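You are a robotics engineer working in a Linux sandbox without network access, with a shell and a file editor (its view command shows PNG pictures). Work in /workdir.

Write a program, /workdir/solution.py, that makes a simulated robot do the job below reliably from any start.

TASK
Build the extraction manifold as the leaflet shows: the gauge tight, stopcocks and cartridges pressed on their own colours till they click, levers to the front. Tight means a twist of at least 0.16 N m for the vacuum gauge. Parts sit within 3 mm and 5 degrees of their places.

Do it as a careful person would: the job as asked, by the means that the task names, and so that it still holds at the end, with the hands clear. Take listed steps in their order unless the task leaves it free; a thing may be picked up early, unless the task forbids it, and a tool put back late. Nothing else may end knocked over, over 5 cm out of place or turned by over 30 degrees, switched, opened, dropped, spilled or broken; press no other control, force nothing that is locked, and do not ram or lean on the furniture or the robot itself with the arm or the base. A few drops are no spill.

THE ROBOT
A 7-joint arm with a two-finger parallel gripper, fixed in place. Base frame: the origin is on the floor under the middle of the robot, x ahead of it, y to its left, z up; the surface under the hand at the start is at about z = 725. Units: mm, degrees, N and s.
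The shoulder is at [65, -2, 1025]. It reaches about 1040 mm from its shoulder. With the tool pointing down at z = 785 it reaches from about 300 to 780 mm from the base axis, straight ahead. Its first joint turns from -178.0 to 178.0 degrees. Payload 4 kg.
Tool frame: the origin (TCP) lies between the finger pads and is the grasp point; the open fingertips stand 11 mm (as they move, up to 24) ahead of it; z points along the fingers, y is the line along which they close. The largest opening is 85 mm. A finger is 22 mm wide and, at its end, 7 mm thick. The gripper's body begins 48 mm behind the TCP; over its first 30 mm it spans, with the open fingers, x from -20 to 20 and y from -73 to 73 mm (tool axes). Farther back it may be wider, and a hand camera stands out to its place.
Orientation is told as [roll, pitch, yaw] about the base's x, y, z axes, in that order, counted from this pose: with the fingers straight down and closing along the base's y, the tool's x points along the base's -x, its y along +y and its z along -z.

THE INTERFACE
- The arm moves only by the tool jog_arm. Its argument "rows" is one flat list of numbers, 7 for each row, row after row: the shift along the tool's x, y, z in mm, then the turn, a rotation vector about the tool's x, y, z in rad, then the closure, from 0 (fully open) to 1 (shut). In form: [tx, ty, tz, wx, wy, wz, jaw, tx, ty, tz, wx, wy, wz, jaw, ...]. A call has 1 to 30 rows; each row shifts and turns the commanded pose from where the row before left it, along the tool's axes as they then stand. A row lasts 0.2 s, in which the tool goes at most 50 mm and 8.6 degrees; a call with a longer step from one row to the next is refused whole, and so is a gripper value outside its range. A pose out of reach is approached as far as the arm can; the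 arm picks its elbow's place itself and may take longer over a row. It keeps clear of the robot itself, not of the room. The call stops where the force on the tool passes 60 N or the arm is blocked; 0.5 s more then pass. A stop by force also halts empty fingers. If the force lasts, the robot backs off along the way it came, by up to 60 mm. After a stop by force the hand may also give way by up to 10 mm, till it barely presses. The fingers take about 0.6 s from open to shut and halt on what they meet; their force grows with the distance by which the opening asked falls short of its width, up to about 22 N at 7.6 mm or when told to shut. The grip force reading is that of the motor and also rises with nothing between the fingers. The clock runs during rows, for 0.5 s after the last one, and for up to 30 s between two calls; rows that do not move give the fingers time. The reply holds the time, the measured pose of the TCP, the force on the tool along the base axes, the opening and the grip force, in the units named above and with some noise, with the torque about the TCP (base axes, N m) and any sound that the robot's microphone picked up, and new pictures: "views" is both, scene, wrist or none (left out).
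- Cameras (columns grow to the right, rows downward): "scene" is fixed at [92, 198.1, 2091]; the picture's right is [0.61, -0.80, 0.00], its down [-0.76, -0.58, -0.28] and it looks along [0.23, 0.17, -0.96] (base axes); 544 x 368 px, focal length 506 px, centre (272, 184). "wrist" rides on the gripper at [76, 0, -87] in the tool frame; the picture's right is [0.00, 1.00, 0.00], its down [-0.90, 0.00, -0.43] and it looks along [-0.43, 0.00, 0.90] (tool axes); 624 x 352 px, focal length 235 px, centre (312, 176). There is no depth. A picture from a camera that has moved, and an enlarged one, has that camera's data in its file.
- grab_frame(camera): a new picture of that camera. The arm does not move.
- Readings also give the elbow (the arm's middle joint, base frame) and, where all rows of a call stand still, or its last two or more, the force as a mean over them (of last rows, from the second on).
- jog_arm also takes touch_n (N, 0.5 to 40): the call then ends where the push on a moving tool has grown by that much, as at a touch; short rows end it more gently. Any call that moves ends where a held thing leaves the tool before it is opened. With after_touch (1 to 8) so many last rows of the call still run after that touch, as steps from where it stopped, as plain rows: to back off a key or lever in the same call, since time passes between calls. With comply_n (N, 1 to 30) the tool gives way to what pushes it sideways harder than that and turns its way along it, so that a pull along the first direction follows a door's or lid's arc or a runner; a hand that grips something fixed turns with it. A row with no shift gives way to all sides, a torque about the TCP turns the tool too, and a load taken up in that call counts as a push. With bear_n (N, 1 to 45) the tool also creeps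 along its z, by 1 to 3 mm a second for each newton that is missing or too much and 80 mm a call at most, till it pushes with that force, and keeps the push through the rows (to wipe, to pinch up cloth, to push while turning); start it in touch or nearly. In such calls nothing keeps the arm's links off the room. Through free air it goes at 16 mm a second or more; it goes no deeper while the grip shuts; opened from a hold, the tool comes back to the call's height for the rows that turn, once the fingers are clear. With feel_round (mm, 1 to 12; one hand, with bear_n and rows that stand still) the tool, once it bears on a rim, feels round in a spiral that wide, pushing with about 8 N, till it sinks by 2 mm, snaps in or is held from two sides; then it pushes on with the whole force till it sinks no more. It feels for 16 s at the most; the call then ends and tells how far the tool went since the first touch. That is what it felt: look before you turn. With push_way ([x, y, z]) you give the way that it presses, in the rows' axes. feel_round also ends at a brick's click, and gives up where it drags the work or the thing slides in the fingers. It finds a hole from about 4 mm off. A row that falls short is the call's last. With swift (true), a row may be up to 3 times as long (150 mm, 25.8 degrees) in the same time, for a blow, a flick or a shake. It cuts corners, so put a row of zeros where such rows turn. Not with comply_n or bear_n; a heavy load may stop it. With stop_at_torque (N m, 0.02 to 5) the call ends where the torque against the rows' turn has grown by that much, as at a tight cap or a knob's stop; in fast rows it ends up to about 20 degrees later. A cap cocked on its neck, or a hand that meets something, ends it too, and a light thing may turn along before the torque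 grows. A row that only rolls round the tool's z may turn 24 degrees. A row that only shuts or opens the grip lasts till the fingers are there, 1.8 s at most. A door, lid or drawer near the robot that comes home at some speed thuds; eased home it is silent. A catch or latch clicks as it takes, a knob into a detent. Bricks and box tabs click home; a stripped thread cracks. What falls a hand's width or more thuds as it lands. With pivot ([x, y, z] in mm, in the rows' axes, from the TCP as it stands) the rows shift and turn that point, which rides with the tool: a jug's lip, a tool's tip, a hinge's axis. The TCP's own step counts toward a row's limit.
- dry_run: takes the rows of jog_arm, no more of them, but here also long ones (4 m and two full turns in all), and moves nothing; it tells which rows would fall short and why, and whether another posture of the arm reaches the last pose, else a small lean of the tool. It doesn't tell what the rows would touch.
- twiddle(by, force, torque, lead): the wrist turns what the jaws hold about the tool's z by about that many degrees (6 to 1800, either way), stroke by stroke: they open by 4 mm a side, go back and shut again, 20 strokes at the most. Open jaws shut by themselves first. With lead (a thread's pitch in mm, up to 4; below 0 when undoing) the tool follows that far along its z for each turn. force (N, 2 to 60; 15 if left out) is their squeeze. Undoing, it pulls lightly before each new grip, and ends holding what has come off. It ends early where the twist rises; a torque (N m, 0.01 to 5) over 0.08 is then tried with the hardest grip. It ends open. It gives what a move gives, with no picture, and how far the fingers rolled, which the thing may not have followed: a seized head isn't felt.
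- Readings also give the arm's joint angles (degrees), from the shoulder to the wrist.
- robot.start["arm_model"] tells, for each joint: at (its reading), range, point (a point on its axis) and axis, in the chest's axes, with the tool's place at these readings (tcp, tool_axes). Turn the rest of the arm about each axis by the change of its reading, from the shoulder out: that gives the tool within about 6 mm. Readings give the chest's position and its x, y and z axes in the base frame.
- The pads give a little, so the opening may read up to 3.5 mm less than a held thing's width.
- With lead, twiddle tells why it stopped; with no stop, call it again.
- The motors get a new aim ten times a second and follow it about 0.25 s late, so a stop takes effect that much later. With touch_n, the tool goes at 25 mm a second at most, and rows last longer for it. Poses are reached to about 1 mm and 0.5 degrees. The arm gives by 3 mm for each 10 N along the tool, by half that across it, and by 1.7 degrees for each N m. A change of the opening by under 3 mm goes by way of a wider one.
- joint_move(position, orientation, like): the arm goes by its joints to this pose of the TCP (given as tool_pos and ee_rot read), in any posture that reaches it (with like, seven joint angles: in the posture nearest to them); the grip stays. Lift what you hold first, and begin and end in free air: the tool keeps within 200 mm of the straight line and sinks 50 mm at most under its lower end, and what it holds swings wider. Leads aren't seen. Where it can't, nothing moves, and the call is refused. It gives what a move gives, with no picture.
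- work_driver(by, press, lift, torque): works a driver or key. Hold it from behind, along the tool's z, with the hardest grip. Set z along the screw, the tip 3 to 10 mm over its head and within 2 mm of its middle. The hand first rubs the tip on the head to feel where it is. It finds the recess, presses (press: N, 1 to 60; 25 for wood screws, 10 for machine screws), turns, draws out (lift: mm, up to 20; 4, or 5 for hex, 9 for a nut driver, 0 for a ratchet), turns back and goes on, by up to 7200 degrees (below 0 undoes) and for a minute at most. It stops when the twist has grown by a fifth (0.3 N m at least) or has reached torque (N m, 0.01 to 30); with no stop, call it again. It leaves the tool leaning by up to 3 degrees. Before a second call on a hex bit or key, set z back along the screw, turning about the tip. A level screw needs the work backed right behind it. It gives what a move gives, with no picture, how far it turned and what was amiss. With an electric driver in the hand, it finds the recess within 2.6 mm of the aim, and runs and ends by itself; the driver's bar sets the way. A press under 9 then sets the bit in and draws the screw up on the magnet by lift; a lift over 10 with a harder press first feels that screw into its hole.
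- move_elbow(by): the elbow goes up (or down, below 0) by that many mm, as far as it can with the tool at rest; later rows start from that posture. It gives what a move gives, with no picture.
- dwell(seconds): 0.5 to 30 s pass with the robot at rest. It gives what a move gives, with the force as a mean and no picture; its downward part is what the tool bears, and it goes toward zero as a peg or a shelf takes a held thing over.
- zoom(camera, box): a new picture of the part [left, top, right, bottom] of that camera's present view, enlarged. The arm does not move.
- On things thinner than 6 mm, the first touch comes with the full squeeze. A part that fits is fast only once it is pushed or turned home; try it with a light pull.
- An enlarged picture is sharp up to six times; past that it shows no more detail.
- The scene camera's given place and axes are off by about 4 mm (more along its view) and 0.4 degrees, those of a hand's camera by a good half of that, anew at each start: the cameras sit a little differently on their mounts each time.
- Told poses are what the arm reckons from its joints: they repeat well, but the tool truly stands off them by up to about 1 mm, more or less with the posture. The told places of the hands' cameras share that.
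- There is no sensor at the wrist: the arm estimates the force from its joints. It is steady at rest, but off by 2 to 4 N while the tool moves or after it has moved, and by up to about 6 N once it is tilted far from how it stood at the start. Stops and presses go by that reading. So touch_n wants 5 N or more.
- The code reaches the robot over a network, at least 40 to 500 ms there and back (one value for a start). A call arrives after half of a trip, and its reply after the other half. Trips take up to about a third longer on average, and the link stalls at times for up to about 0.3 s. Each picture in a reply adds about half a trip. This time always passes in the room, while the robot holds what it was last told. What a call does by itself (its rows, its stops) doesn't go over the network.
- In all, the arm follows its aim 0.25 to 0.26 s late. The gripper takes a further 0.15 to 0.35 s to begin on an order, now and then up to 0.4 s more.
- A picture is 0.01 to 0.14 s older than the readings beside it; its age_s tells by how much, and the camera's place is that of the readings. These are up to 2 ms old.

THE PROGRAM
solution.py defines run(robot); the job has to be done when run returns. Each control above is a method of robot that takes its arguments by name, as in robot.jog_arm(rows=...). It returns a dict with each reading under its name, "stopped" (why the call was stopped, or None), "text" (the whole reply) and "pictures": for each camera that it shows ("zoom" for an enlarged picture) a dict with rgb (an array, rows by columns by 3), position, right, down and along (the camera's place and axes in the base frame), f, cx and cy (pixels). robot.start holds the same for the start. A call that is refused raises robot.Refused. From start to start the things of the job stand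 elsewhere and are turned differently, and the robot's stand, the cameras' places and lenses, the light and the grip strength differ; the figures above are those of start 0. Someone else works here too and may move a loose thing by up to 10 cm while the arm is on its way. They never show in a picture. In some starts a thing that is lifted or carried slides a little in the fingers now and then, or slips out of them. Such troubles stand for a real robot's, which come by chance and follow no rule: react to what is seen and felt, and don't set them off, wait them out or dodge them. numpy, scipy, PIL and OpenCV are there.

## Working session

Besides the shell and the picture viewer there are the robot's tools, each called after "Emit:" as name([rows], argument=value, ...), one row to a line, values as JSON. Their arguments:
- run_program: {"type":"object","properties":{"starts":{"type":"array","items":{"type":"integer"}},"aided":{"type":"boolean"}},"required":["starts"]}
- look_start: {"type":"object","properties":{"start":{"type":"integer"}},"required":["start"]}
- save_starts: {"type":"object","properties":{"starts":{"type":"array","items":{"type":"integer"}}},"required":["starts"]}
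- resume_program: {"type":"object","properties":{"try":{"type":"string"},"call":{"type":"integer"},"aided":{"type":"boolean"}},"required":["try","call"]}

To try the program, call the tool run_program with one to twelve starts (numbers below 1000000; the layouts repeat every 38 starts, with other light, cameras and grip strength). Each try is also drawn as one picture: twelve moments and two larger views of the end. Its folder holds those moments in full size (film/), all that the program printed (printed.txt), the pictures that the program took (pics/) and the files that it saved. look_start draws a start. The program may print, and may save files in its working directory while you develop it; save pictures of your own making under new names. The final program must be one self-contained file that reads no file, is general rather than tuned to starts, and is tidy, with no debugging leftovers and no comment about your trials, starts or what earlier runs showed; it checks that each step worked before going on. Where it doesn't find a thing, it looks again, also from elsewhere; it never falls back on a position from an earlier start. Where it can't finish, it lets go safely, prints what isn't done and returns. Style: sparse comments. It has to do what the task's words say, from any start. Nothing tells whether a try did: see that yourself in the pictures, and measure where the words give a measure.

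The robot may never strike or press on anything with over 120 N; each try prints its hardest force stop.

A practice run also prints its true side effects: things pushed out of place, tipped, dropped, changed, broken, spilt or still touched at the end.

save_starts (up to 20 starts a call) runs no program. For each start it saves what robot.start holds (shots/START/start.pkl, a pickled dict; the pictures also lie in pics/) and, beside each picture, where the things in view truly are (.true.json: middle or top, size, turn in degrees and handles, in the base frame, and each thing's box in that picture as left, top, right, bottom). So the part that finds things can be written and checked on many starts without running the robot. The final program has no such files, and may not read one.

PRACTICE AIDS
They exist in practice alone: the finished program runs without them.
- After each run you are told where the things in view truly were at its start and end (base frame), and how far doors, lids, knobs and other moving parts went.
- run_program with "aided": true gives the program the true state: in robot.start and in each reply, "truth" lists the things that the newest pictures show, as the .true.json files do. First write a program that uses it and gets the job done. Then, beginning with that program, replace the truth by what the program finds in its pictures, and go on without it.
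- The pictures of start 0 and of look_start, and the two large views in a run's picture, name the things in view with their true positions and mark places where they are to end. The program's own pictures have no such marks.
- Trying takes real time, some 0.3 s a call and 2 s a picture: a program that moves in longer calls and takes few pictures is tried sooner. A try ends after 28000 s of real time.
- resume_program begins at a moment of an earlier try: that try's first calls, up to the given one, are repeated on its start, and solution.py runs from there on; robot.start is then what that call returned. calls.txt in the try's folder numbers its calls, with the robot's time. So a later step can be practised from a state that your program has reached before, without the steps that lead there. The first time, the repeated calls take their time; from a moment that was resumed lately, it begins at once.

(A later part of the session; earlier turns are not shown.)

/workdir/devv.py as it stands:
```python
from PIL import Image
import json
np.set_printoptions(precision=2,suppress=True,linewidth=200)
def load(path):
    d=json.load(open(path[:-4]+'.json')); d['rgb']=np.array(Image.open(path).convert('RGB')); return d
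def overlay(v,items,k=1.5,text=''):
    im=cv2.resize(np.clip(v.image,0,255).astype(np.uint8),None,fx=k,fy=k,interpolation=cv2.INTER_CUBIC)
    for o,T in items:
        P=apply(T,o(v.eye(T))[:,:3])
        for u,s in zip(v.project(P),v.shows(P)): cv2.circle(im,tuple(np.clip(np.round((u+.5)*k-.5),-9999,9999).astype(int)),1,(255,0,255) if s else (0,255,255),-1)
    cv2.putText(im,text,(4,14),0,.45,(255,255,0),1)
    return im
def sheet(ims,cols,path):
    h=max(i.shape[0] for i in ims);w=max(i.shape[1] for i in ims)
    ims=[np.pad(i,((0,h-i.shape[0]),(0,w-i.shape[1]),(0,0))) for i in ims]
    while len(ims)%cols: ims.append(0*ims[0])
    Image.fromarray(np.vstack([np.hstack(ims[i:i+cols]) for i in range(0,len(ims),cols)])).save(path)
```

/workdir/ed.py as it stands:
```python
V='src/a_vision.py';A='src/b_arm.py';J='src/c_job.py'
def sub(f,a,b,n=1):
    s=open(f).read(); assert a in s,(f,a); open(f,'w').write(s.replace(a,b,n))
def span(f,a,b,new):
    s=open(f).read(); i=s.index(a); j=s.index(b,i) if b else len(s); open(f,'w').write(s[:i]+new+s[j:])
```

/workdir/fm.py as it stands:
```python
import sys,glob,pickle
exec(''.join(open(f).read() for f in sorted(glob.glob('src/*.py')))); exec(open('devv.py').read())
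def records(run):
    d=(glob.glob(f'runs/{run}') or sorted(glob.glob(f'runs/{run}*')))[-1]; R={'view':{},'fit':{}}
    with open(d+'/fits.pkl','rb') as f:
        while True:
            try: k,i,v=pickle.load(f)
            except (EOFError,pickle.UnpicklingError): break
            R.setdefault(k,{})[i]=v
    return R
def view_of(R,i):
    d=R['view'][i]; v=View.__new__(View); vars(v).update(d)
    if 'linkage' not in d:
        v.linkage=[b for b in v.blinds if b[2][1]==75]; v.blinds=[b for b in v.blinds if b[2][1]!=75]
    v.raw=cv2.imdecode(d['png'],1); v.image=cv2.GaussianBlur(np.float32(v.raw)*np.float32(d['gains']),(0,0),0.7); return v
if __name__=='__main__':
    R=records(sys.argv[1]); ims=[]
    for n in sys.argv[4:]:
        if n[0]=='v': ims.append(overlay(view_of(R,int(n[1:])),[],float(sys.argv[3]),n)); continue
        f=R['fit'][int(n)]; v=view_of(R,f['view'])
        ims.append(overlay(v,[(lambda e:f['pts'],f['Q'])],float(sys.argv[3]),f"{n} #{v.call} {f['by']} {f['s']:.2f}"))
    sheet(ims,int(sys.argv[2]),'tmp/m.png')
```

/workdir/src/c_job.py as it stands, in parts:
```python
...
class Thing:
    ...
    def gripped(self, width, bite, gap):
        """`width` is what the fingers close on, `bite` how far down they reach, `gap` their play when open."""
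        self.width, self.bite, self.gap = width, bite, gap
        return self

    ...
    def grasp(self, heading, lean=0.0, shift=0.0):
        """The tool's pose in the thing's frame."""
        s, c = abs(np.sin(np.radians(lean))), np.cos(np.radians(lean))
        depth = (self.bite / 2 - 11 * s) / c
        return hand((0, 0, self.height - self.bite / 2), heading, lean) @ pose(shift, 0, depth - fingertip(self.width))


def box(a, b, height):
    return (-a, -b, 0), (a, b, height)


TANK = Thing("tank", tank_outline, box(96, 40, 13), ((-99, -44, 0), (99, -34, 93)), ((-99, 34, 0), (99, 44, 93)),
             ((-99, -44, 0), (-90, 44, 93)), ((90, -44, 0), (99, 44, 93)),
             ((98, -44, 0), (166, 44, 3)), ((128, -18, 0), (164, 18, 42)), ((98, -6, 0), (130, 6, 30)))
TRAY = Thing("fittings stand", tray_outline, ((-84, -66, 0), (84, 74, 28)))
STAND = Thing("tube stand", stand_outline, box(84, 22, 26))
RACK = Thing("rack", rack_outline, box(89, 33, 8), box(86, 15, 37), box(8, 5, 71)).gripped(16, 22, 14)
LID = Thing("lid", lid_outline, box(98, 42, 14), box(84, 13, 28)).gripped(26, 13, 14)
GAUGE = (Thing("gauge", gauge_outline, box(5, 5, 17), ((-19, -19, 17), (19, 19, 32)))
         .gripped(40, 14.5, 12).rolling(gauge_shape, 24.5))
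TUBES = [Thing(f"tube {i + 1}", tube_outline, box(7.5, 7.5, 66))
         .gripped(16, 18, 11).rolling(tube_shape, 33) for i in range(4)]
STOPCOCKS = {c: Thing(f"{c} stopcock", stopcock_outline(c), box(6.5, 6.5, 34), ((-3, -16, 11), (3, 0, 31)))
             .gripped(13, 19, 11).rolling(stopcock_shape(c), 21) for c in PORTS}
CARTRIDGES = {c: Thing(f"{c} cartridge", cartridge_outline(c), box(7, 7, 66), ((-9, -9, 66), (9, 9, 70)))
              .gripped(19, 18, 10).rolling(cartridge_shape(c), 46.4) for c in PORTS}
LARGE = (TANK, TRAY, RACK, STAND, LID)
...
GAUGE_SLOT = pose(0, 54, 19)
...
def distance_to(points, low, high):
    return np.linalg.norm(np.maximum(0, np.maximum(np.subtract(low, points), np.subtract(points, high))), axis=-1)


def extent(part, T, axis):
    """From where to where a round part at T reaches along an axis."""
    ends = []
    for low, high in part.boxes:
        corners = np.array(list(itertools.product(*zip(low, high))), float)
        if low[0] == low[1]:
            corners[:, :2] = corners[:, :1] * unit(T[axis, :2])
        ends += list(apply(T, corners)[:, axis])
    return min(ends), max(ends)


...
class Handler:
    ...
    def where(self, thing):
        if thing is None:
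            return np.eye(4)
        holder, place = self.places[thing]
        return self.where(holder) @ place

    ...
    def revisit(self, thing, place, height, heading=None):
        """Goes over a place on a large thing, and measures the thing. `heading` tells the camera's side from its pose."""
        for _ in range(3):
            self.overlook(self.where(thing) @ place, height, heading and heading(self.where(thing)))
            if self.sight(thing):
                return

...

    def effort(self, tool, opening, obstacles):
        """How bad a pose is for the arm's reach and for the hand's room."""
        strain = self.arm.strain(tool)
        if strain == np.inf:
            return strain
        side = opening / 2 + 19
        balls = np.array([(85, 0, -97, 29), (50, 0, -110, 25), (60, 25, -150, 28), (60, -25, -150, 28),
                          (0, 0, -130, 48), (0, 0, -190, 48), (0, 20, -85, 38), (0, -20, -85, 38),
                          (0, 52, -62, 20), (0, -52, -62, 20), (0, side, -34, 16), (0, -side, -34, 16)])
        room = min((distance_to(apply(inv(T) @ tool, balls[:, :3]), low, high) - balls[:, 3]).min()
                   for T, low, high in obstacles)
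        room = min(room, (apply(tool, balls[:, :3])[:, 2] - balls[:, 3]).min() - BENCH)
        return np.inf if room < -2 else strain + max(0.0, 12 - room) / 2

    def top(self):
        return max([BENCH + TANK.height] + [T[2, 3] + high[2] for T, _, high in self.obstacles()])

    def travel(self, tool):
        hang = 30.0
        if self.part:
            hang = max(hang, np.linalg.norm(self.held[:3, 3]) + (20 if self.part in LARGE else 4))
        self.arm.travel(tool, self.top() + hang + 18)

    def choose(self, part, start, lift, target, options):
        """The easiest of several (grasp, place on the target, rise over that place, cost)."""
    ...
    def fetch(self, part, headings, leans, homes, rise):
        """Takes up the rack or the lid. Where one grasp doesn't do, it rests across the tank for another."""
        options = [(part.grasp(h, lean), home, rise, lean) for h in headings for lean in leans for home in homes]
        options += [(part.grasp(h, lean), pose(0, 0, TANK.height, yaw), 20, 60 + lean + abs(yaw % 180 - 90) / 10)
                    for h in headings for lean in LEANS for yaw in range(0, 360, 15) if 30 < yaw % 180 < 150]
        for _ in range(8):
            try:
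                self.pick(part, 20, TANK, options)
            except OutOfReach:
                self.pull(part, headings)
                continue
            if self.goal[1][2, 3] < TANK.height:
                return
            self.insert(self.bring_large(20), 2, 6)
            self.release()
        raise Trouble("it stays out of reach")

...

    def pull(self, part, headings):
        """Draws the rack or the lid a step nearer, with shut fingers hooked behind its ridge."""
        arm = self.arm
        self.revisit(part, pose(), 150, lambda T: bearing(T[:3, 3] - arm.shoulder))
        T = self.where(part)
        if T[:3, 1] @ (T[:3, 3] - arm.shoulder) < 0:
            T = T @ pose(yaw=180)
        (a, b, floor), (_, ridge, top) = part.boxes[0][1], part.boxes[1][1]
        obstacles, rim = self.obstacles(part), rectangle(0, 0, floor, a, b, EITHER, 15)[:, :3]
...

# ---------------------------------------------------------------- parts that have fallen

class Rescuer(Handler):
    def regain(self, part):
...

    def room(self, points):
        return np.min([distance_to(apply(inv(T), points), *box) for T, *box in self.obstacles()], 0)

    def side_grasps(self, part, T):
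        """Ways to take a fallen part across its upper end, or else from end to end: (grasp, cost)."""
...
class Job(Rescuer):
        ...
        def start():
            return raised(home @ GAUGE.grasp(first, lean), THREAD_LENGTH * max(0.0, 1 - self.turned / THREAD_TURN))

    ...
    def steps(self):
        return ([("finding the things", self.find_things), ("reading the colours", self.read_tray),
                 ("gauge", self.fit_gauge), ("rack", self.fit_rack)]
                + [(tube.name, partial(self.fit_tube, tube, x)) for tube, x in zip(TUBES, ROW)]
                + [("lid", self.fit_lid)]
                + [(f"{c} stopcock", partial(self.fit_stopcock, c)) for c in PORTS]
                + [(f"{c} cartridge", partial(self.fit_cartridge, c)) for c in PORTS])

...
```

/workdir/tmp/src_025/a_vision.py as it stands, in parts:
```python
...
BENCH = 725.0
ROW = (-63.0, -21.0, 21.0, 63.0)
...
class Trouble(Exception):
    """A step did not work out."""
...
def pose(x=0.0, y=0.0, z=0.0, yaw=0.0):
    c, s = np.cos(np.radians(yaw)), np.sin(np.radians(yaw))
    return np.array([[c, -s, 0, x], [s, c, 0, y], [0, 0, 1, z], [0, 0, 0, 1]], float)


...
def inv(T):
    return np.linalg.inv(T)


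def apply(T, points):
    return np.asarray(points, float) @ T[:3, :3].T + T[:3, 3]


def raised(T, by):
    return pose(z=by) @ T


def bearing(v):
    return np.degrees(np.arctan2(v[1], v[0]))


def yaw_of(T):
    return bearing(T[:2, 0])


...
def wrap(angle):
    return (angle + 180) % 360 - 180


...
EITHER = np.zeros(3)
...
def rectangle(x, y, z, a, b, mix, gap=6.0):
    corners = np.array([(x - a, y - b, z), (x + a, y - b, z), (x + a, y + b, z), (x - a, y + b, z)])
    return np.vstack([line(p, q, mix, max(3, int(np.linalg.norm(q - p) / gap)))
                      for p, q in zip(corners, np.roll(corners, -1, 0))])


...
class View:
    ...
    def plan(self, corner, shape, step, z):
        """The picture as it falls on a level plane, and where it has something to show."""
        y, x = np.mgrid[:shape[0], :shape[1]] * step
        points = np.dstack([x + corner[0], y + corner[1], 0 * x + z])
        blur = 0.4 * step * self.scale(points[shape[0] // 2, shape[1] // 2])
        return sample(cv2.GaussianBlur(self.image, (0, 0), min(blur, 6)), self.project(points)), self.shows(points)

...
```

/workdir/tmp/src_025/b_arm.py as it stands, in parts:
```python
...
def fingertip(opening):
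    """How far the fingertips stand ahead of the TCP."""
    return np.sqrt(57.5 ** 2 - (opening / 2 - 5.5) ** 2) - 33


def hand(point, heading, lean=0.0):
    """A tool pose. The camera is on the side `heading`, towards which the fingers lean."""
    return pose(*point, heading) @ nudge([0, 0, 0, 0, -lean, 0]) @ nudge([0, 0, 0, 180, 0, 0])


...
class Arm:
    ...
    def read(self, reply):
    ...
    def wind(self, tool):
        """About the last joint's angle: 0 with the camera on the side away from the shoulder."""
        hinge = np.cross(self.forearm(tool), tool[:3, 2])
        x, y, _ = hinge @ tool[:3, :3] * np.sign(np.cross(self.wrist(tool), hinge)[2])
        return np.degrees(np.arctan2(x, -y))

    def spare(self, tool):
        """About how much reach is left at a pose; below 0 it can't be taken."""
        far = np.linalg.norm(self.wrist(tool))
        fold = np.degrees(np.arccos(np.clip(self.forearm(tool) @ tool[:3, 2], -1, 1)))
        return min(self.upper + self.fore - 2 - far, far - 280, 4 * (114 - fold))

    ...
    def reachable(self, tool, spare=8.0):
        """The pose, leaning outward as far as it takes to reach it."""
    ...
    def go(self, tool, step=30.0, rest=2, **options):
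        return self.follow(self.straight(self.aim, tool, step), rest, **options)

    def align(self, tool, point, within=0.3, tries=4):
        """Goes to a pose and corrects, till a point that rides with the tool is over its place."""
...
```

Emit:
run_program(starts=[76,78,80,81,82,85], aided=true)

```text
start 76: the program ran to its end; ended at 266 s after 152 calls; force stops 0; side effects: none; picture: runs/026_start76/film.png
truly, at the start (base frame, mm): vacuum tank middle [474.0, 373.0, 771.0], turned 52.0 degrees; grey tube rack middle [146.0, 539.0, 760.0], turned -37.0 degrees; collection tube middle [202.0, 745.0, 763.0], turned -38.0 degrees; collection tube middle [235.0, 719.0, 763.0], turned -38.0 degrees; collection tube middle [268.0, 693.0, 763.0], turned -38.0 degrees; collection tube middle [301.0, 666.0, 763.0], turned -38.0 degrees; manifold lid middle [427.0, 583.0, 739.0], turned -5.0 degrees; red stopcock middle [548.0, 126.0, 762.0], turned -25.0 degrees; red cartridge middle [549.0, 194.0, 763.0], turned -40.0 degrees; yellow stopcock middle [482.0, 182.0, 762.0], turned -60.0 degrees; yellow cartridge middle [613.0, 140.0, 763.0], turned -40.0 degrees; green stopcock middle [581.0, 99.0, 762.0], turned -10.0 degrees; green cartridge middle [517.0, 221.0, 763.0], turned -40.0 degrees; blue stopcock middle [514.0, 154.0, 762.0], turned -50.0 degrees; blue cartridge middle [581.0, 167.0, 763.0], turned -40.0 degrees; vacuum gauge middle [600.0, 222.0, 760.0], turned -40.0 degrees
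truly, at the end (base frame, mm): vacuum tank middle [482.0, 367.0, 771.0], turned 56.0 degrees; grey tube rack middle [464.0, 340.0, 773.0], turned -124.0 degrees; collection tube middle [202.0, 745.0, 763.0], turned -38.0 degrees; collection tube middle [235.0, 719.0, 763.0], turned -38.0 degrees; collection tube middle [268.0, 693.0, 763.0], turned -38.0 degrees; collection tube middle [301.0, 666.0, 763.0], turned -38.0 degrees; manifold lid middle [403.0, 396.0, 739.0], turned 56.0 degrees; red stopcock middle [548.0, 126.0, 762.0], turned -25.0 degrees; red cartridge middle [549.0, 194.0, 763.0], turned -40.0 degrees; yellow stopcock middle [482.0, 182.0, 762.0], turned -60.0 degrees; yellow cartridge middle [613.0, 140.0, 763.0], turned -40.0 degrees; green stopcock middle [581.0, 99.0, 762.0], turned -10.0 degrees; green cartridge middle [517.0, 221.0, 763.0], turned -40.0 degrees; blue stopcock middle [514.0, 154.0, 762.0], turned -50.0 degrees; blue cartridge middle [581.0, 167.0, 763.0], turned -40.0 degrees; vacuum gauge middle [600.0, 222.0, 760.0], turned -40.0 degrees
rack: it slipped out of the fingers
lid: it slipped out of the fingers
lid: the hand met something on its way
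lid: the hand met something on its way
lid: the hand met something on its way
lid: the hand met something on its way
Not done: lid

start 78: the program ran to its end; ended at 201 s after 130 calls; force stops 0; side effects: none; picture: runs/026_start78/film.png
truly, at the start (base frame, mm): vacuum tank middle [348.0, 455.0, 771.0], turned 124.0 degrees; grey tube rack middle [29.0, 613.0, 760.0], turned -43.0 degrees; collection tube middle [104.0, 668.0, 763.0], turned -42.0 degrees; collection tube middle [135.0, 640.0, 763.0], turned -42.0 degrees; collection tube middle [166.0, 611.0, 763.0], turned -42.0 degrees; collection tube middle [198.0, 583.0, 763.0], turned -42.0 degrees; manifold lid middle [195.0, 793.0, 739.0], turned -116.0 degrees; red stopcock middle [506.0, 211.0, 762.0], turned -18.0 degrees; red cartridge middle [498.0, 279.0, 763.0], turned -33.0 degrees; yellow stopcock middle [433.0, 259.0, 762.0], turned -53.0 degrees; yellow cartridge middle [569.0, 233.0, 763.0], turned -33.0 degrees; green stopcock middle [542.0, 188.0, 762.0], turned -3.0 degrees; green cartridge middle [463.0, 302.0, 763.0], turned -33.0 degrees; blue stopcock middle [469.0, 235.0, 762.0], turned -43.0 degrees; blue cartridge middle [533.0, 256.0, 763.0], turned -33.0 degrees; vacuum gauge middle [545.0, 313.0, 760.0], turned -33.0 degrees
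truly, at the end (base frame, mm): vacuum tank middle [348.0, 455.0, 771.0], turned 124.0 degrees; collection tube middle [105.0, 669.0, 763.0], turned -43.0 degrees; collection tube middle [136.0, 640.0, 763.0], turned -43.0 degrees; collection tube middle [167.0, 612.0, 763.0], turned -43.0 degrees; collection tube middle [198.0, 583.0, 763.0], turned -43.0 degrees; manifold lid middle [367.0, 428.0, 826.0], turned 124.0 degrees; red stopcock middle [506.0, 211.0, 762.0], turned -18.0 degrees; red cartridge middle [498.0, 279.0, 763.0], turned -33.0 degrees; yellow stopcock middle [433.0, 259.0, 762.0], turned -53.0 degrees; yellow cartridge middle [569.0, 233.0, 763.0], turned -33.0 degrees; green stopcock middle [542.0, 188.0, 762.0], turned -3.0 degrees; green cartridge middle [463.0, 302.0, 763.0], turned -33.0 degrees; blue stopcock middle [469.0, 235.0, 762.0], turned -43.0 degrees; blue cartridge middle [533.0, 256.0, 763.0], turned -33.0 degrees; vacuum gauge middle [545.0, 313.0, 760.0], turned -33.0 degrees; white fittings stand middle [518.0, 271.0, 739.0], turned -33.0 degrees
rack: it slipped out of the fingers
lid: it slipped out of the fingers
lid: it is out of reach
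The manifold is built.

start 80: the program ran to its end; ended at 167 s after 103 calls; force stops 0; side effects: none; picture: runs/026_start80/film.png
truly, at the start (base frame, mm): vacuum tank middle [362.0, 492.0, 771.0], turned -170.0 degrees; grey tube rack middle [-4.0, 659.0, 760.0], turned -51.0 degrees; collection tube middle [87.0, 736.0, 763.0], turned -54.0 degrees; collection tube middle [112.0, 702.0, 763.0], turned -54.0 degrees; collection tube middle [136.0, 667.0, 763.0], turned -54.0 degrees; collection tube middle [160.0, 633.0, 763.0], turned -54.0 degrees; manifold lid middle [269.0, 796.0, 739.0], turned -73.0 degrees; red stopcock middle [556.0, 264.0, 762.0], turned -26.0 degrees; red cartridge middle [559.0, 332.0, 763.0], turned -41.0 degrees; yellow stopcock middle [491.0, 322.0, 762.0], turned -61.0 degrees; yellow cartridge middle [621.0, 277.0, 763.0], turned -41.0 degrees; green stopcock middle [589.0, 236.0, 762.0], turned -11.0 degrees; green cartridge middle [527.0, 360.0, 763.0], turned -41.0 degrees; blue stopcock middle [523.0, 293.0, 762.0], turned -51.0 degrees; blue cartridge middle [590.0, 304.0, 763.0], turned -41.0 degrees; vacuum gauge middle [610.0, 359.0, 760.0], turned -41.0 degrees
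truly, at the end (base frame, mm): vacuum tank middle [362.0, 492.0, 771.0], turned -170.0 degrees; grey tube rack middle [395.0, 499.0, 773.0], turned 10.0 degrees; collection tube middle [88.0, 737.0, 763.0], turned -54.0 degrees; collection tube middle [112.0, 703.0, 763.0], turned -54.0 degrees; collection tube middle [137.0, 669.0, 763.0], turned -54.0 degrees; collection tube middle [162.0, 635.0, 763.0], turned -54.0 degrees; manifold lid middle [395.0, 498.0, 826.0], turned -170.0 degrees; red stopcock middle [556.0, 264.0, 762.0], turned -26.0 degrees; red cartridge middle [559.0, 332.0, 763.0], turned -41.0 degrees; yellow stopcock middle [491.0, 322.0, 762.0], turned -61.0 degrees; yellow cartridge middle [621.0, 277.0, 763.0], turned -41.0 degrees; green stopcock middle [589.0, 236.0, 762.0], turned -11.0 degrees; green cartridge middle [527.0, 360.0, 763.0], turned -41.0 degrees; blue stopcock middle [523.0, 293.0, 762.0], turned -51.0 degrees; blue cartridge middle [590.0, 304.0, 763.0], turned -41.0 degrees; vacuum gauge middle [610.0, 359.0, 760.0], turned -41.0 degrees
rack: it slipped out of the fingers
lid: it slipped out of the fingers
The manifold is built.

start 81: the program ran to its end; ended at 176 s after 108 calls; force stops 0; side effects: none; picture: runs/026_start81/film.png
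truly, at the start (base frame, mm): vacuum tank middle [368.0, 447.0, 771.0], turned -21.0 degrees; grey tube rack middle [17.0, 647.0, 760.0], turned -65.0 degrees; collection tube middle [104.0, 706.0, 763.0], turned -47.0 degrees; collection tube middle [132.0, 676.0, 763.0], turned -47.0 degrees; collection tube middle [161.0, 645.0, 763.0], turned -47.0 degrees; collection tube middle [190.0, 614.0, 763.0], turned -47.0 degrees; manifold lid middle [257.0, 704.0, 739.0], turned -31.0 degrees; red stopcock middle [663.0, 246.0, 762.0], turned -9.0 degrees; red cartridge middle [645.0, 312.0, 763.0], turned -24.0 degrees; yellow stopcock middle [583.0, 281.0, 762.0], turned -44.0 degrees; yellow cartridge middle [721.0, 278.0, 763.0], turned -24.0 degrees; green stopcock middle [703.0, 229.0, 762.0], turned 6.0 degrees; green cartridge middle [606.0, 328.0, 763.0], turned -24.0 degrees; blue stopcock middle [623.0, 264.0, 762.0], turned -34.0 degrees; blue cartridge middle [683.0, 295.0, 763.0], turned -24.0 degrees; vacuum gauge middle [686.0, 352.0, 760.0], turned -24.0 degrees
truly, at the end (base frame, mm): vacuum tank middle [368.0, 447.0, 771.0], turned -21.0 degrees; collection tube middle [104.0, 706.0, 763.0], turned -47.0 degrees; collection tube middle [132.0, 676.0, 763.0], turned -47.0 degrees; collection tube middle [161.0, 645.0, 763.0], turned -47.0 degrees; collection tube middle [190.0, 614.0, 763.0], turned -47.0 degrees; manifold lid middle [338.0, 459.0, 826.0], turned -21.0 degrees; yellow stopcock middle [583.0, 281.0, 762.0], turned -44.0 degrees; green cartridge middle [606.0, 328.0, 763.0], turned -24.0 degrees; white tube stand middle [147.0, 660.0, 738.0], turned -47.0 degrees; leaflet middle [659.0, 649.0, 858.0], turned -48.0 degrees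; white fittings stand middle [665.0, 307.0, 739.0], turned -24.0 degrees
rack: it slipped out of the fingers
lid: it slipped out of the fingers
The manifold is built.

start 82: the program ran to its end; ended at 218 s after 148 calls; force stops 0; side effects: none; picture: runs/026_start82/film.png
truly, at the start (base frame, mm): vacuum tank middle [518.0, -44.0, 771.0], turned -2.0 degrees; grey tube rack middle [422.0, 144.0, 760.0], turned -174.0 degrees; collection tube middle [480.0, 388.0, 763.0], turned -128.0 degrees; collection tube middle [454.0, 355.0, 763.0], turned -128.0 degrees; collection tube middle [429.0, 322.0, 763.0], turned -128.0 degrees; collection tube middle [403.0, 289.0, 763.0], turned -128.0 degrees; manifold lid middle [582.0, 160.0, 739.0], turned -90.0 degrees; red stopcock middle [350.0, -255.0, 762.0], turned -68.0 degrees; red cartridge middle [397.0, -206.0, 763.0], turned -83.0 degrees; yellow stopcock middle [339.0, -169.0, 762.0], turned -103.0 degrees; yellow cartridge middle [407.0, -289.0, 763.0], turned -83.0 degrees; green stopcock middle [356.0, -298.0, 762.0], turned -53.0 degrees; green cartridge middle [391.0, -164.0, 763.0], turned -83.0 degrees; blue stopcock middle [344.0, -212.0, 762.0], turned -93.0 degrees; blue cartridge middle [402.0, -247.0, 763.0], turned -83.0 degrees; vacuum gauge middle [453.0, -220.0, 760.0], turned -83.0 degrees
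truly, at the end (base frame, mm): vacuum tank middle [518.0, -44.0, 771.0], turned -2.0 degrees; grey tube rack middle [485.0, -42.0, 773.0], turned 178.0 degrees; collection tube middle [480.0, 388.0, 763.0], turned -128.0 degrees; collection tube middle [454.0, 355.0, 763.0], turned -128.0 degrees; collection tube middle [429.0, 322.0, 763.0], turned -128.0 degrees; collection tube middle [403.0, 289.0, 763.0], turned -128.0 degrees; manifold lid middle [493.0, 64.0, 739.0], turned -3.0 degrees; red stopcock middle [350.0, -255.0, 762.0], turned -68.0 degrees; red cartridge middle [397.0, -206.0, 763.0], turned -83.0 degrees; yellow stopcock middle [339.0, -169.0, 762.0], turned -103.0 degrees; yellow cartridge middle [407.0, -289.0, 763.0], turned -83.0 degrees; green stopcock middle [356.0, -298.0, 762.0], turned -53.0 degrees; green cartridge middle [391.0, -164.0, 763.0], turned -83.0 degrees; blue stopcock middle [344.0, -212.0, 762.0], turned -93.0 degrees; blue cartridge middle [402.0, -247.0, 763.0], turned -83.0 degrees; vacuum gauge middle [453.0, -220.0, 760.0], turned -83.0 degrees
rack: it slipped out of the fingers
rack: it slipped out of the fingers
lid: it slipped out of the fingers
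lid: it is out of reach
lid: it is out of reach
lid: it is out of reach
lid: it is out of reach
Not done: lid

start 85: the program ran to its end; ended at 180 s after 121 calls; force stops 0; side effects: none; picture: runs/026_start85/film.png
truly, at the start (base frame, mm): vacuum tank middle [440.0, 467.0, 771.0], turned -126.0 degrees; grey tube rack middle [91.0, 564.0, 760.0], turned -37.0 degrees; collection tube middle [118.0, 675.0, 763.0], turned -43.0 degrees; collection tube middle [149.0, 646.0, 763.0], turned -43.0 degrees; collection tube middle [180.0, 617.0, 763.0], turned -43.0 degrees; collection tube middle [210.0, 588.0, 763.0], turned -43.0 degrees; manifold lid middle [291.0, 747.0, 739.0], turned 122.0 degrees; red stopcock middle [606.0, 221.0, 762.0], turned 0.0 degrees; red cartridge middle [578.0, 283.0, 763.0], turned -15.0 degrees; yellow stopcock middle [523.0, 243.0, 762.0], turned -35.0 degrees; yellow cartridge middle [659.0, 261.0, 763.0], turned -15.0 degrees; green stopcock middle [648.0, 210.0, 762.0], turned 15.0 degrees; green cartridge middle [538.0, 294.0, 763.0], turned -15.0 degrees; blue stopcock middle [564.0, 232.0, 762.0], turned -25.0 degrees; blue cartridge middle [619.0, 272.0, 763.0], turned -15.0 degrees; vacuum gauge middle [612.0, 330.0, 760.0], turned -15.0 degrees
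truly, at the end (base frame, mm): vacuum tank middle [440.0, 467.0, 771.0], turned -126.0 degrees; grey tube rack middle [459.0, 494.0, 773.0], turned -126.0 degrees; collection tube middle [118.0, 675.0, 763.0], turned -43.0 degrees; collection tube middle [149.0, 646.0, 763.0], turned -43.0 degrees; collection tube middle [180.0, 617.0, 763.0], turned -43.0 degrees; collection tube middle [210.0, 589.0, 763.0], turned -43.0 degrees; manifold lid middle [459.0, 494.0, 826.0], turned -126.0 degrees; red stopcock middle [606.0, 221.0, 762.0], turned 0.0 degrees; red cartridge middle [578.0, 283.0, 763.0], turned -15.0 degrees; yellow stopcock middle [523.0, 243.0, 762.0], turned -35.0 degrees; yellow cartridge middle [659.0, 261.0, 763.0], turned -15.0 degrees; green stopcock middle [648.0, 210.0, 762.0], turned 15.0 degrees; green cartridge middle [538.0, 294.0, 763.0], turned -15.0 degrees; blue stopcock middle [564.0, 232.0, 762.0], turned -25.0 degrees; blue cartridge middle [619.0, 272.0, 763.0], turned -15.0 degrees; vacuum gauge middle [612.0, 330.0, 760.0], turned -15.0 degrees
rack: it slipped out of the fingers
lid: it slipped out of the fingers
The manifold is built.
```

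```bash
cd /workdir && awk '/lid \(.it slipped/,0' runs/026_start76/log.txt | grep -vE "revisit" | cut -c1-200 | head -34
```

```text
!!! lid ('it slipped out of the fingers',) travel<travel<bring<bring_large TRUTH [([375.0, 420.0, 739.0], 49.0, 0, [725.0, 753.0])]
#77 124.1 2 grip<back_off [375.4,407.9,893.0] [-0.1,0.0,-127.8] F[-0.4,0.5,0.1] M0.06 w52.4 j11,86,6
#78 125.9 6 travel<travel [376.0,408.4,945.1] [-0.1,0.0,-127.8] F[-0.3,0.9,-0.3] M-0.06 w52.4 j11,81,5
#79 127.9 7 travel<travel [454.5,346.5,938.6] [0.0,0.0,-133.4] F[0.1,0.9,-0.6] M0.06 w52.4 j12,80,11
#81 130.7 10 travel<travel [565.6,179.7,873.4] [0.3,0.0,-148.8] F[0.7,2.1,-0.7] M-0.01 w52.4 j17,82,21
#83 135.6 20 travel<travel [252.5,705.0,870.7] [1.9,4.8,-84.2] F[-0.2,-2.0,-0.9] M-0.05 w52.4 j2,24,22
== regain at call 84
#85 139.5 15 travel<travel [454.2,346.6,915.1] [0.3,0.1,-117.0] F[0.4,1.5,-0.4] M-0.09 w52.4 j10,82,27
fit69 lid stands<stands_at s0.03 d[1. 0.2 -0.4 0. 0. -0.4] -> [454.6 346.8 811.6 51.9 0. ]
fit70 lid <genexpr><recognise s0.86 d[-1. 0.7 0.8 0. 0. 1.2] -> [375.1 419.5 725.8 49.2 0. ]
fit71 lid <genexpr><recognise s0.57 d[-1.3 0.1 0. 0. 0. 1.2] -> [402.8 451.4 725. 49.2 0. ]
fit72 lid <genexpr><recognise s0.87 d[4.2 -1.3 1. 0. 0. 1.2] -> [375. 419.5 726. 49.2 0. ]
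== regained None real 98
!!! lid ('it is out of reach',) choose<pick<fetch<fit_lid TRUTH [([375.0, 420.0, 739.0], 49.0, 0, [725.0, 753.0])]
#89 143.1 7 travel<travel [375.6,419.7,875.1] [0.1,0.0,-126.7] F[0.4,0.0,-1.3] M-0.06 w40.5 j11,85,7
#91 147.1 14 travel<travel [313.6,388.2,866.0] [0.0,15.2,-40.5] F[0.1,0.3,0.8] M0.06 w0.9 j-23,99,91
#92 151.0 4 travel<travel touch=15 [312.7,387.7,793.7] [0.0,15.1,-40.6] F[-0.4,-0.1,0.6] M0.05 w0.9 j-22,102,91
#93 153.2 8 align<pull [313.2,387.7,783.0] [0.0,15.1,-40.6] F[0.1,0.6,1.5] M-0.07 w0.9 j-20,103,93
#94 154.6 4 pull<fetch touch=10 [312.6,388.2,768.9] [0.0,15.1,-40.5] F[1.7,0.6,0.2] M0.15 w0.9 j-20,103,93
#95 157.6 12 pull<fetch touch=25 [351.3,353.7,769.6] [-0.1,15.4,-40.3] F[-8.3,7.0,1.9] M0.1 w0.9 j-21,102,98
#96 159.4 6 pull<fetch [354.9,352.0,798.9] [-0.1,14.9,-40.6] F[-1.8,0.5,-1.1] M0.01 w0.9 j-22,101,97
!!! lid ('it is out of reach',) choose<pick<fetch<fit_lid TRUTH [([403.0, 396.0, 739.0], 56.0, 0, [725.0, 753.0])]
#97 163.3 16 travel<travel [375.8,419.3,874.1] [0.3,0.1,-127.1] F[0.0,0.3,-0.9] M0.0 w40.0 j11,85,6
fit75 lid <genexpr><recognise s0.20 d[2. -1.2 -0.3 0. 0. 0.1] -> [390.2 407.5 724.6 40.1 0. ]
fit76 lid <genexpr><recognise s0.15 d[-0.5 -1.3 -0.8 0. 0. 0. ] -> [395.4 405.7 724.1 20. 0. ]
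fit77 lid <genexpr><recognise s0.18 d[-3. 0.2 -0.6 0. 0. 0.7] -> [387.9 410.4 724.4 36.7 0. ]
fit78 lid <genexpr><recognise s0.98 d[-0.8 -1.3 -0.3 0. 0. 0.5] -> [403.6 395.6 724.7 56.5 0. ]
fit79 lid <genexpr><recognise s0.98 d[2.1 3.4 -0.3 0. 0. -3.5] -> [403.6 395.6 724.6 56.5 0. ]
fit80 lid <genexpr><recognise s0.62 d[-2. 0.2 -0.6 0. 0. 0.5] -> [426.7 430.5 724.4 56.5 0. ]
#100 165.9 5 travel<travel [403.3,395.8,874.6] [0.0,-0.2,-130.9] F[0.1,-0.4,-0.2] M-0.02 w40.0 j11,85,7
#102 170.6 17 travel<travel [421.7,383.9,865.6] [-0.3,35.2,146.4] F[-0.9,1.0,1.4] M-0.02 w2.0 j58,89,-82
#103 173.2 4 travel<travel touch=15 [421.6,384.2,832.7] [0.2,34.9,146.5] F[-0.5,1.5,2.4] M-0.2 w0.0 j56,90,-83 >> TOUCH
!!! lid ('the hand met something on its way',) travel<travel<pull<fetch TRUTH [([403.0, 396.0, 739.0], 56.0, 0, [725.0, 753.0])]
#104 174.1 6 travel<travel [422.8,382.8,838.1] [0.3,35.3,146.4] F[0.2,1.9,1.0] M-0.12 w2.0 j56,90,-84 >> stopped in row 2: the held thing left the tool; the commanded pose is now the measured one
```

```bash
cd /workdir && cat > tmp/e.py <<'EOF'
from ed import *
span(J,'TANK = Thing(','TRAY = Thing(','''TANK = Thing("tank", tank_outline, box(96, 40, 13), ((-98, -41, 0), (98, -34, 93)), ((-98, 34, 0), (98, 41, 93)),
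             ((-98, -41, 0), (-90, 41, 93)), ((90, -41, 0), (98, 41, 93)),
             ((-100, -44, 0), (166, 44, 3)), ((128, -18, 0), (164, 18, 42)), ((98, -6, 0), (130, 6, 30)))
''')
span(J,'''    def effort(self, tool, opening, obstacles):''','''    def top(self):''','''    def room(self, points, but=None):
        return np.min([distance_to(apply(inv(T), points), *box) for T, *box in self.obstacles(but)], 0)

    def effort(self, tool, opening, obstacles):
        """How bad a pose is for the arm's reach and for the hand's room."""
        strain = self.arm.strain(tool)
        if strain == np.inf:
            return strain
        room = clearance(tool, opening, obstacles)
        return np.inf if room < -2 else strain + max(0.0, 12 - room) / 2

''')
sub(J,'''    def room(self, points):
        return np.min([distance_to(apply(inv(T), points), *box) for T, *box in self.obstacles()], 0)

''','')
sub(J,'''def extent(part, T, axis):''','''def clearance(tool, opening, obstacles):
    """The room round the hand, its camera and the wrist, leaving out the fingers' ends."""
    side = opening / 2 + 19
    balls = np.array([(85, 0, -97, 29), (50, 0, -110, 25), (60, 25, -150, 28), (60, -25, -150, 28),
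                      (0, 0, -130, 48), (0, 0, -190, 48), (0, 20, -85, 38), (0, -20, -85, 38),
                      (0, 52, -62, 20), (0, -52, -62, 20), (0, side, -34, 16), (0, -side, -34, 16)])
    centres = apply(tool, balls[:, :3])
    distances = [distance_to(apply(inv(T), centres), *box) for T, *box in obstacles] + [centres[:, 2] - BENCH]
    return (np.array(distances) - balls[:, 3]).min()


def extent(part, T, axis):''')
sub(J,"self.pull(part, headings)","self.drag(part, headings, lid_leans)".replace(", lid_leans",""))
span(J,'''    def pull(self, part, headings):''','''

# ---------------------------------------------------------------- parts that have fallen''','''    def drags(self, part, headings):
        """Ways to hook shut fingers behind the ridge of the rack or the lid: (cost, hook, direction of the pull)."""
        arm, obstacles = self.arm, self.obstacles(part)
        (a, b, floor), (_, ridge, top) = part.boxes[0][1], part.boxes[1][1]
        rim = rectangle(0, 0, floor, a, b, EITHER, 15)[:, :3]
        tips = [(x, y, fingertip(0)) for x in (-11, 11) for y in (-12, 12)]
        for side, x in itertools.product((0, 180), (-65, 65) if part is RACK else (-65, 0, 65)):
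            T, shift = self.where(part) @ pose(yaw=side), 50 / (1 + (x / 80) ** 2)
            after = T @ pose(0, -shift, 0, -np.degrees(shift * x / 80 ** 2))
            grasps = [after @ part.grasp(h, lean) for h in headings for lean in (0, 30)]
            ease = max(min(25, arm.spare(g), 2 * clearance(g, part.width + part.gap, obstacles)) for g in grasps)
            cost = 8 * max(0.0, 12 - self.room(apply(after, rim), part).min()) - ease
            for lean, play in itertools.product(range(15, 56, 5), (7, 2.5)):
                behind_ridge = ridge + play + 10 * np.tan(np.radians(lean))
                hook = T @ hand((x, behind_ridge, top - 10), 90, lean) @ pose(11, 0, -fingertip(0))
                if self.room(apply(hook, tips), part).min() > play / 3:
                    effort = sum(self.effort(pose(*-by * T[:3, 1]) @ hook, 0, obstacles) for by in (0, 57))
                    yield cost + effort + lean / 4 - play, hook, -T[:3, 1]

    def drag(self, part, headings):
        """Slides the rack or the lid a step towards where it can be gripped."""
        arm = self.arm
        self.revisit(part, pose(), 150, lambda T: bearing(T[:3, 3] - arm.shoulder))
        cost, hook, way = min(self.drags(part, headings), key=lambda plan: plan[0], default=(np.inf, None, None))
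        if cost == np.inf:
            raise Trouble("it is out of reach")
        arm.jaw = 0.98
        self.travel(arm.reachable(raised(hook, 25), 0))
        arm.align(raised(hook, 14), (0, 0, 20), 1.0, 1)
        if arm.go(hook, 4, 0, touch_n=10):
            arm.go(pose(*57 * way) @ hook, 5, 0, touch_n=25)
        arm.go(arm.reachable(pose(*-2 * way[:2], 30) @ arm.aim, 0), 10)
''')
EOF
PYTHONPATH=. python3 tmp/e.py; ls shots | tr '\n' ' '; ls shots/0 shots/0/pics; python3 -c "
import json,glob
f=sorted(glob.glob('shots/0/**/*scene*.true.json',recursive=True))[0]; d=json.load(open(f)); print(str(d)[:500])"
```

```text
0 1 10 11 12 13 14 15 16 17 18 19 2 3 4 5 6 7 8 9 shots/0:
pics
start.pkl

shots/0/pics:
000_scene.json
000_scene.png
000_scene.true.json
000_wrist.json
000_wrist.png
000_wrist.true.json
{'time_s': 0.0, 'things': [{'name': 'vacuum tank', 'centre': [474.0, 372.0, 771.0], 'size': [266.0, 88.0, 93.0], 'yaw': 52.0, 'tilt': 0, 'foot_top_z': [725.0, 818.0], 'box': [278, 133, 336, 230]}, {'name': 'grey tube rack', 'centre': [146.0, 539.0, 760.0], 'size': [178.0, 66.0, 71.0], 'yaw': -37.0, 'tilt': 0, 'foot_top_z': [725.0, 796.0], 'box': [149, 219, 216, 258]}, {'name': 'collection tube', 'centre': [203.0, 745.0, 763.0], 'size': [16.0, 16.0, 66.0], 'yaw': -38.0, 'tilt': 0, 'foot_top_z': [
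```

```bash
cd /workdir && cat > tmp/plan.py <<'EOF'
import sys,json,collections; sys.path.insert(0,'.')
from fm import *
class Done(Exception): pass
class Fake(Job):
    def __init__(s,n):
        class R: start=pickle.load(open(f'shots/{n}/start.pkl','rb'))
        s.arm=Arm(R); s.places={}; s.part=None; s.fast=set(); s.notes=[]
        L=json.load(open(f'shots/{n}/pics/000_scene.true.json'))['things']; g=lambda nm:[t for t in L if t['name'].endswith(nm)][0]
        for th,nm,off in ((TANK,'tank',(-33,0)),(RACK,'rack',(0,0)),(LID,'lid',(0,0)),(STAND,'tube stand',(0,0)),(TRAY,'fittings stand',(0,-4))):
            t=g(nm); s.places[th]=None,pose(*t['centre'][:2],BENCH,t['yaw'])@pose(*off)
        s.places.update({tube: (STAND, pose(x, 0, 5)) for tube, x in zip(TUBES, ROW)}); s.places[GAUGE]=TRAY,GAUGE_SLOT
        for c,x,y in zip(('yellow','blue','red','green'),ROW,(-20,-10,15,30)): s.places[STOPCOCKS[c]]=TRAY,pose(x,-48.3,20,y)
        for c,x in zip(('green','red','blue','yellow'),ROW): s.places[CARTRIDGES[c]]=TRAY,pose(x,0,3)
    def pick(s,part,lift,target,options):
        g,p=s.choose(part,s.where(part),lift,target,options); s.places[part]=s.goal=target,p
        if part not in LARGE or p[2,3]<TANK.height: raise Done
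        s.notes.append('rest')
    def bring_large(s,*a): pass
    def insert(s,*a): pass
    def release(s,*a): pass
    def drag(s,part,headings):
        cost,hook,way=min(s.drags(part,headings),key=lambda p:p[0],default=(np.inf,0,0))
        if cost==np.inf: raise Trouble('nodrag')
        T=s.where(part); side=0 if T[:3,1]@way<0 else 180; T=T@pose(yaw=side); x=apply(inv(T),hook[:3,3])[0]; sh=50/(1+(x/80)**2)
        s.places[part]=None,T@pose(0,-sh,0,-np.degrees(sh*x/6400))@pose(yaw=side); s.notes.append('drag' if s.gap(part)>-0 else 'DRAGHIT')
    def gap(s,th):
        lo,hi=th.corners.min(0),th.corners.max(0); P=apply(s.where(th),rectangle(*(lo+hi)[:2]/2,2,*(hi-lo)[:2]/2,EITHER,5)[:,:3])
        return min(distance_to(apply(inv(s.where(o)),P),o.corners.min(0),o.corners.max(0)).min() for o in LARGE if o is not th and s.places[o][0] is None)
rng=np.random.default_rng(int(sys.argv[1])); tot=collections.Counter(); notes=collections.Counter()
for rep in range(int(sys.argv[2])):
  for n in range(20):
    try: j=Fake(n)
    except IndexError: continue
    if rep==0: notes[f'gap{min(j.gap(t) for t in LARGE)//10*10:.0f}']+=1
    th=LARGE[rng.choice(5,p=[.4,.1,.15,.1,.25])]; T=j.where(th)
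    while True:
        a=rng.uniform(0,7); j.places[th]=None,pose(*rng.uniform(50,100)*np.array([np.cos(a),np.sin(a)]))@T
        if j.gap(th)>10: break
    gap=j.gap(th); tot[th.name]+=1; bad=[]
    for name,step in j.steps()[2:]:
        try: step()
        except Done: pass
        except Trouble as e:
            bad.append(name+':'+str(e)[:9])
            if name in('rack','lid'): break
    notes.update(set(j.notes))
    if bad or 'DRAGHIT' in j.notes: print(n,th.name,f'gap {gap:.0f} far {np.hypot(*(j.where(th)[:2,3]-j.arm.shoulder[:2])):.0f}',bad,j.notes,flush=True)
print(tot,notes)
EOF
(timeout 560 python3 tmp/plan.py 1 4 > tmp/p1.txt 2>&1 & timeout 560 python3 tmp/plan.py 2 4 > tmp/p2.txt 2>&1; wait); cat tmp/p1.txt tmp/p2.txt | cut -c1-220
```

```text
Counter() Counter()
Counter() Counter()
```

```bash
cd /workdir && python3 - <<'EOF'
s=open('tmp/plan.py').read()
s=s.replace(",(STAND,'tube stand',(0,0)),(TRAY,'fittings stand',(0,-4))):","):")
s=s.replace("        s.places.update({tube","        for th,nm in ((STAND,'collection tube'),(TRAY,'cartridge')):\n            Q=[t for t in L if t['name'].endswith(nm)]; Q[3]; s.places[th]=None,pose(*np.mean([t['centre'][:2] for t in Q],0),BENCH,Q[0]['yaw'])\n        s.places.update({tube")
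open('tmp/plan.py','w').write(s)
EOF
(timeout 560 python3 tmp/plan.py 1 4 > tmp/p1.txt 2>&1 & timeout 560 python3 tmp/plan.py 2 4 > tmp/p2.txt 2>&1; wait); cat tmp/p1.txt tmp/p2.txt | cut -c1-220
```

```text
3 tank gap 47 far 669 ['red stopcock:it is out'] []
19 fittings stand gap 189 far 653 [] ['drag', 'DRAGHIT']
3 tank gap 57 far 662 ['red stopcock:it is out'] []
19 tank gap 75 far 592 [] ['drag', 'DRAGHIT']
19 fittings stand gap 125 far 682 ['gauge:it is out'] ['drag', 'DRAGHIT']
Counter({'tank': 30, 'rack': 21, 'lid': 19, 'fittings stand': 6, 'tube stand': 4}) Counter({'drag': 20, 'rest': 9, 'gap20': 8, 'gap10': 5, 'gap40': 3, 'gap30': 3, 'DRAGHIT': 3, 'gap50': 1})
19 rack gap 35 far 624 [] ['drag', 'DRAGHIT']
19 tank gap 32 far 676 [] ['drag', 'DRAGHIT', 'rest']
0 tank gap 12 far 454 ['yellow stopcock:it is out'] []
19 lid gap 75 far 624 [] ['drag', 'DRAGHIT', 'DRAGHIT']
Counter({'tank': 34, 'lid': 21, 'rack': 11, 'fittings stand': 8, 'tube stand': 6}) Counter({'drag': 17, 'rest': 10, 'gap20': 8, 'gap10': 5, 'gap40': 3, 'gap30': 3, 'DRAGHIT': 3, 'gap50': 1})
```

```bash
cd /workdir && python3 - <<'EOF'
s=open('tmp/plan.py').read()
s=s.replace("        g,p=s.choose(part,s.where(part),lift,target,options); s.places","""        try: g,p=s.choose(part,s.where(part),lift,target,options)
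        except OutOfReach:
            if part not in LARGE:
                ob=s.obstacles(part); W=s.where(part); E=s.where(target)@options[0][1]
                print('  tank in part frame',apply(inv(W),s.where(TANK)[:3,3]).round(),round(wrap(yaw_of(s.where(TANK))-yaw_of(W))))
                for h in (90,270):
                    print('  ',h,' | '.join(f"{l}: "+' '.join(f"{clearance(A@part.grasp(h,l),24,ob):.0f},{s.arm.spare(A@part.grasp(h,l)):.0f}{'x' if s.arm.strain(A@part.grasp(h,l))==np.inf else ''}" for A in (W,E)) for l in (-30,-12,0,20,35)), round(s.arm.wind(W@part.grasp(h,0))),round(s.arm.wind(E@part.grasp(h,0))))
            raise
        s.places""")
s=s.replace("s.notes.append('drag' if s.gap(part)>-0 else 'DRAGHIT')","s.notes.append('drag' if s.gap(part)>-0 else 'DRAGHIT'); s.gap(part)>0 or print('   drag',part.name,round(x),side,s.where(part)[:2,3].round(),round(yaw_of(s.where(part))))")
open('tmp/plan.py','w').write(s)
EOF
(timeout 560 python3 tmp/plan.py 1 4 > tmp/p1.txt 2>&1 & timeout 560 python3 tmp/plan.py 2 4 > tmp/p2.txt 2>&1; wait); cat tmp/p1.txt tmp/p2.txt | grep -v Counter | cut -c1-220; grep -E "pull|lid sight" runs/019_start57/log.txt | cut -c1-150
```

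```text
  tank in part frame [-183.  179.  -20.] -107
   90 -30: 5,26 49,-4x | -12: 15,110 51,-8x | 0: 22,169 49,-14x | 20: 24,190 50,-33x | 35: 22,129x 48,-52x 31 -97
   270 -30: 22,148x 49,-45x | -12: 25,226 51,-25x | 0: 22,169 49,-14x | 20: 10,72 50,-5x | 35: 4,-4x 48,-5x -149 83
3 tank gap 47 far 669 ['red stopcock:it is out'] []
   drag lid -65 0 [188. 800.] 35
19 fittings stand gap 189 far 653 [] ['drag', 'DRAGHIT']
  tank in part frame [-167.  170.  -20.] -107
   90 -30: 5,26 49,-2x | -12: 15,110 51,-3x | 0: 22,169 49,-8x | 20: 24,190 50,-24x | 35: 22,129x 48,-41x 31 -96
   270 -30: 22,148x 49,-35x | -12: 25,226 51,-17x | 0: 22,169 49,-8x | 20: 10,72 50,-2x | 35: 4,-4x 48,-3x -149 84
3 tank gap 57 far 662 ['red stopcock:it is out'] []
   drag lid -65 0 [188. 800.] 35
19 tank gap 75 far 592 [] ['drag', 'DRAGHIT']
  tank in part frame [-310. -148.  -19.] -133
   90 -30: 47,-167x 1,208 | -12: 44,-73x 10,193 | 0: 33,-6x 14,152 | 20: 18,107 23,77 | 35: 5,185 29,21 7 -130
   270 -30: 9,160 24,39 | -12: 24,62 19,107 | 0: 33,-6x 14,152 | 20: 49,-116x 6,218 | 35: 46,-191x -1,197 -173 50
   drag lid -65 0 [188. 800.] 35
19 fittings stand gap 125 far 682 ['gauge:it is out'] ['drag', 'DRAGHIT']
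   drag lid -65 0 [188. 800.] 35
19 rack gap 35 far 624 [] ['drag', 'DRAGHIT']
   drag lid -65 0 [188. 800.] 35
19 tank gap 32 far 676 [] ['drag', 'DRAGHIT', 'rest']
  tank in part frame [-80.  -8. -20.] 112
   90 -30: -5,105 27,146 | -12: -5,198 25,163 | 0: -9,189 24,181 | 20: -16,77x 26,208 | 35: -20,-3x 26,155 7 110
   270 -30: -19,22x 26,173 | -12: -13,122 25,205 | 0: -9,189 24,181 | 20: -3,155 26,153 | 35: -8,80 27,144 -173 -70
0 tank gap 12 far 454 ['yellow stopcock:it is out'] []
   drag lid -65 0 [124. 851.] 35
   drag lid -65 0 [141. 826.] 53
19 lid gap 75 far 624 [] ['drag', 'DRAGHIT', 'DRAGHIT']
fit75 lid sight<pull s0.93 d[0.1 -3.2 -0.9 0. 0. -0.1] -> [178.6 858.1 724.1 -0.4 0. ]
#197 335.5 8 align<pull [114.7,881.5,782.6] [-0.1,35.1,-90.7] F[-0.3,0.4,2.3] M0.27 w1.1 j17,34,15
#198 337.0 4 pull<fetch touch=10 [114.5,881.3,768.6] [-0.2,35.1,-90.7] F[0.9,-1.4,0.0] M0.25 w1.1 j17,34,15
#199 340.0 12 pull<fetch touch=25 [114.4,824.3,768.6] [-0.2,35.2,-90.7] F[0.8,-1.3,-0.3] M0.35 w1.1 j11,57,23
#200 341.9 6 pull<fetch [113.8,826.1,798.1] [-0.1,35.2,-90.7] F[-0.2,-0.9,-2.1] M0.27 w1.1 j12,56,22
fit76 lid sight<pull s0.03 d[-0.6 -1.4 0. 0. 0. -1.1] -> [178. 856.7 724.2 -1.5 0. ]
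fit83 lid sight<pull s0.97 d[0.1 0. 0.5 0. 0. 0. ] -> [182.8 826.7 724.6 16.6 0. ]
#207 352.3 8 align<pull [113.4,831.8,783.1] [0.1,24.8,-73.3] F[0.3,0.7,0.3] M0.29 w2.5 j13,28,33
#208 353.8 4 pull<fetch touch=10 [113.3,831.4,768.6] [0.1,24.8,-73.3] F[1.5,1.2,0.8] M0.27 w2.5 j13,29,34
#209 356.8 12 pull<fetch touch=25 [129.7,777.5,768.7] [0.1,24.9,-73.4] F[-0.2,1.7,-1.0] M0.15 w2.5 j9,53,42
#210 358.6 6 pull<fetch [129.4,779.1,798.8] [0.1,24.8,-73.3] F[-0.3,-0.1,-1.1] M0.11 w2.5 j9,51,41
fit84 lid sight<pull s0.03 d[-0.3 -1. 0. 0. 0. 2.3] -> [182.7 825.6 724.6 18.8 0. ]
fit91 lid sight<pull s0.98 d[0.2 0.5 0. 0. 0. -0.1] -> [195.3 797.9 724.3 34. 0. ]
#217 369.7 8 align<pull [127.1,782.9,783.2] [0.0,20.0,-56.0] F[-1.1,0.8,0.6] M0.14 w1.1 j11,32,54
#218 371.1 4 pull<fetch touch=10 [127.3,782.9,768.6] [-0.1,20.0,-56.0] F[1.1,0.8,0.3] M0.34 w1.1 j11,32,54
#219 374.2 12 pull<fetch touch=25 [159.4,735.8,768.0] [0.0,20.1,-56.1] F[0.9,0.9,-0.1] M0.25 w1.1 j8,50,62
#220 376.0 6 pull<fetch [158.7,737.3,798.3] [0.0,20.0,-56.0] F[-2.1,1.1,0.3] M0.29 w1.1 j8,49,60
fit92 lid sight<pick s0.04 d[-0.6 1.7 -0.2 0. 0. 0.7] -> [193.8 799. 724.2 34.7 0. ]
fit96 lid sight<pick s0.98 d[0. 0.2 -0.1 0. 0. 0. ] -> [215.5 773.8 724.4 51.8 0. ]
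fit106 lid sight<bring s0.91 d[0.1 -0.4 0.2 0. 0. 0. ] -> [381.9 534. 812.1 174.9 0. ]
fit114 lid sight<bring s0.91 d[0. 0. 0.3 0. 0. 0. ] -> [381.9 533.9 812.4 175. 0. ]
fit122 lid sight<bring s0.91 d[0.2 -0.1 -0.1 0. 0. 0. ] -> [381.7 534.1 812.3 174.9 0. ]
fit132 lid sight<bring s0.91 d[-0.2 0.4 0.2 0. 0. -0.1] -> [381.8 533.7 812.5 174.9 0. ]
fit140 lid sight<bring s0.88 d[0.3 0. 0. 0. 0. 0.2] -> [381.5 533.8 812.4 175. 0. ]
fit148 lid sight<bring s0.93 d[0.4 0.7 -0.2 0. 0. 0. ] -> [381. 533.1 812.2 175.1 0. ]
fit155 lid sight<bring s0.95 d[0.2 -0.1 0. 0. 0. 0. ] -> [380.9 533.1 812.3 175. 0. ]
fit162 lid sight<bring s0.97 d[-0.2 -0.3 0.3 0. 0. 0. ] -> [381.1 533.4 812.6 175. 0. ]
fit169 lid sight<bring s0.90 d[0.2 0.3 -0.1 0. 0. 0. ] -> [380.9 533.1 812.5 175.1 0. ]
```

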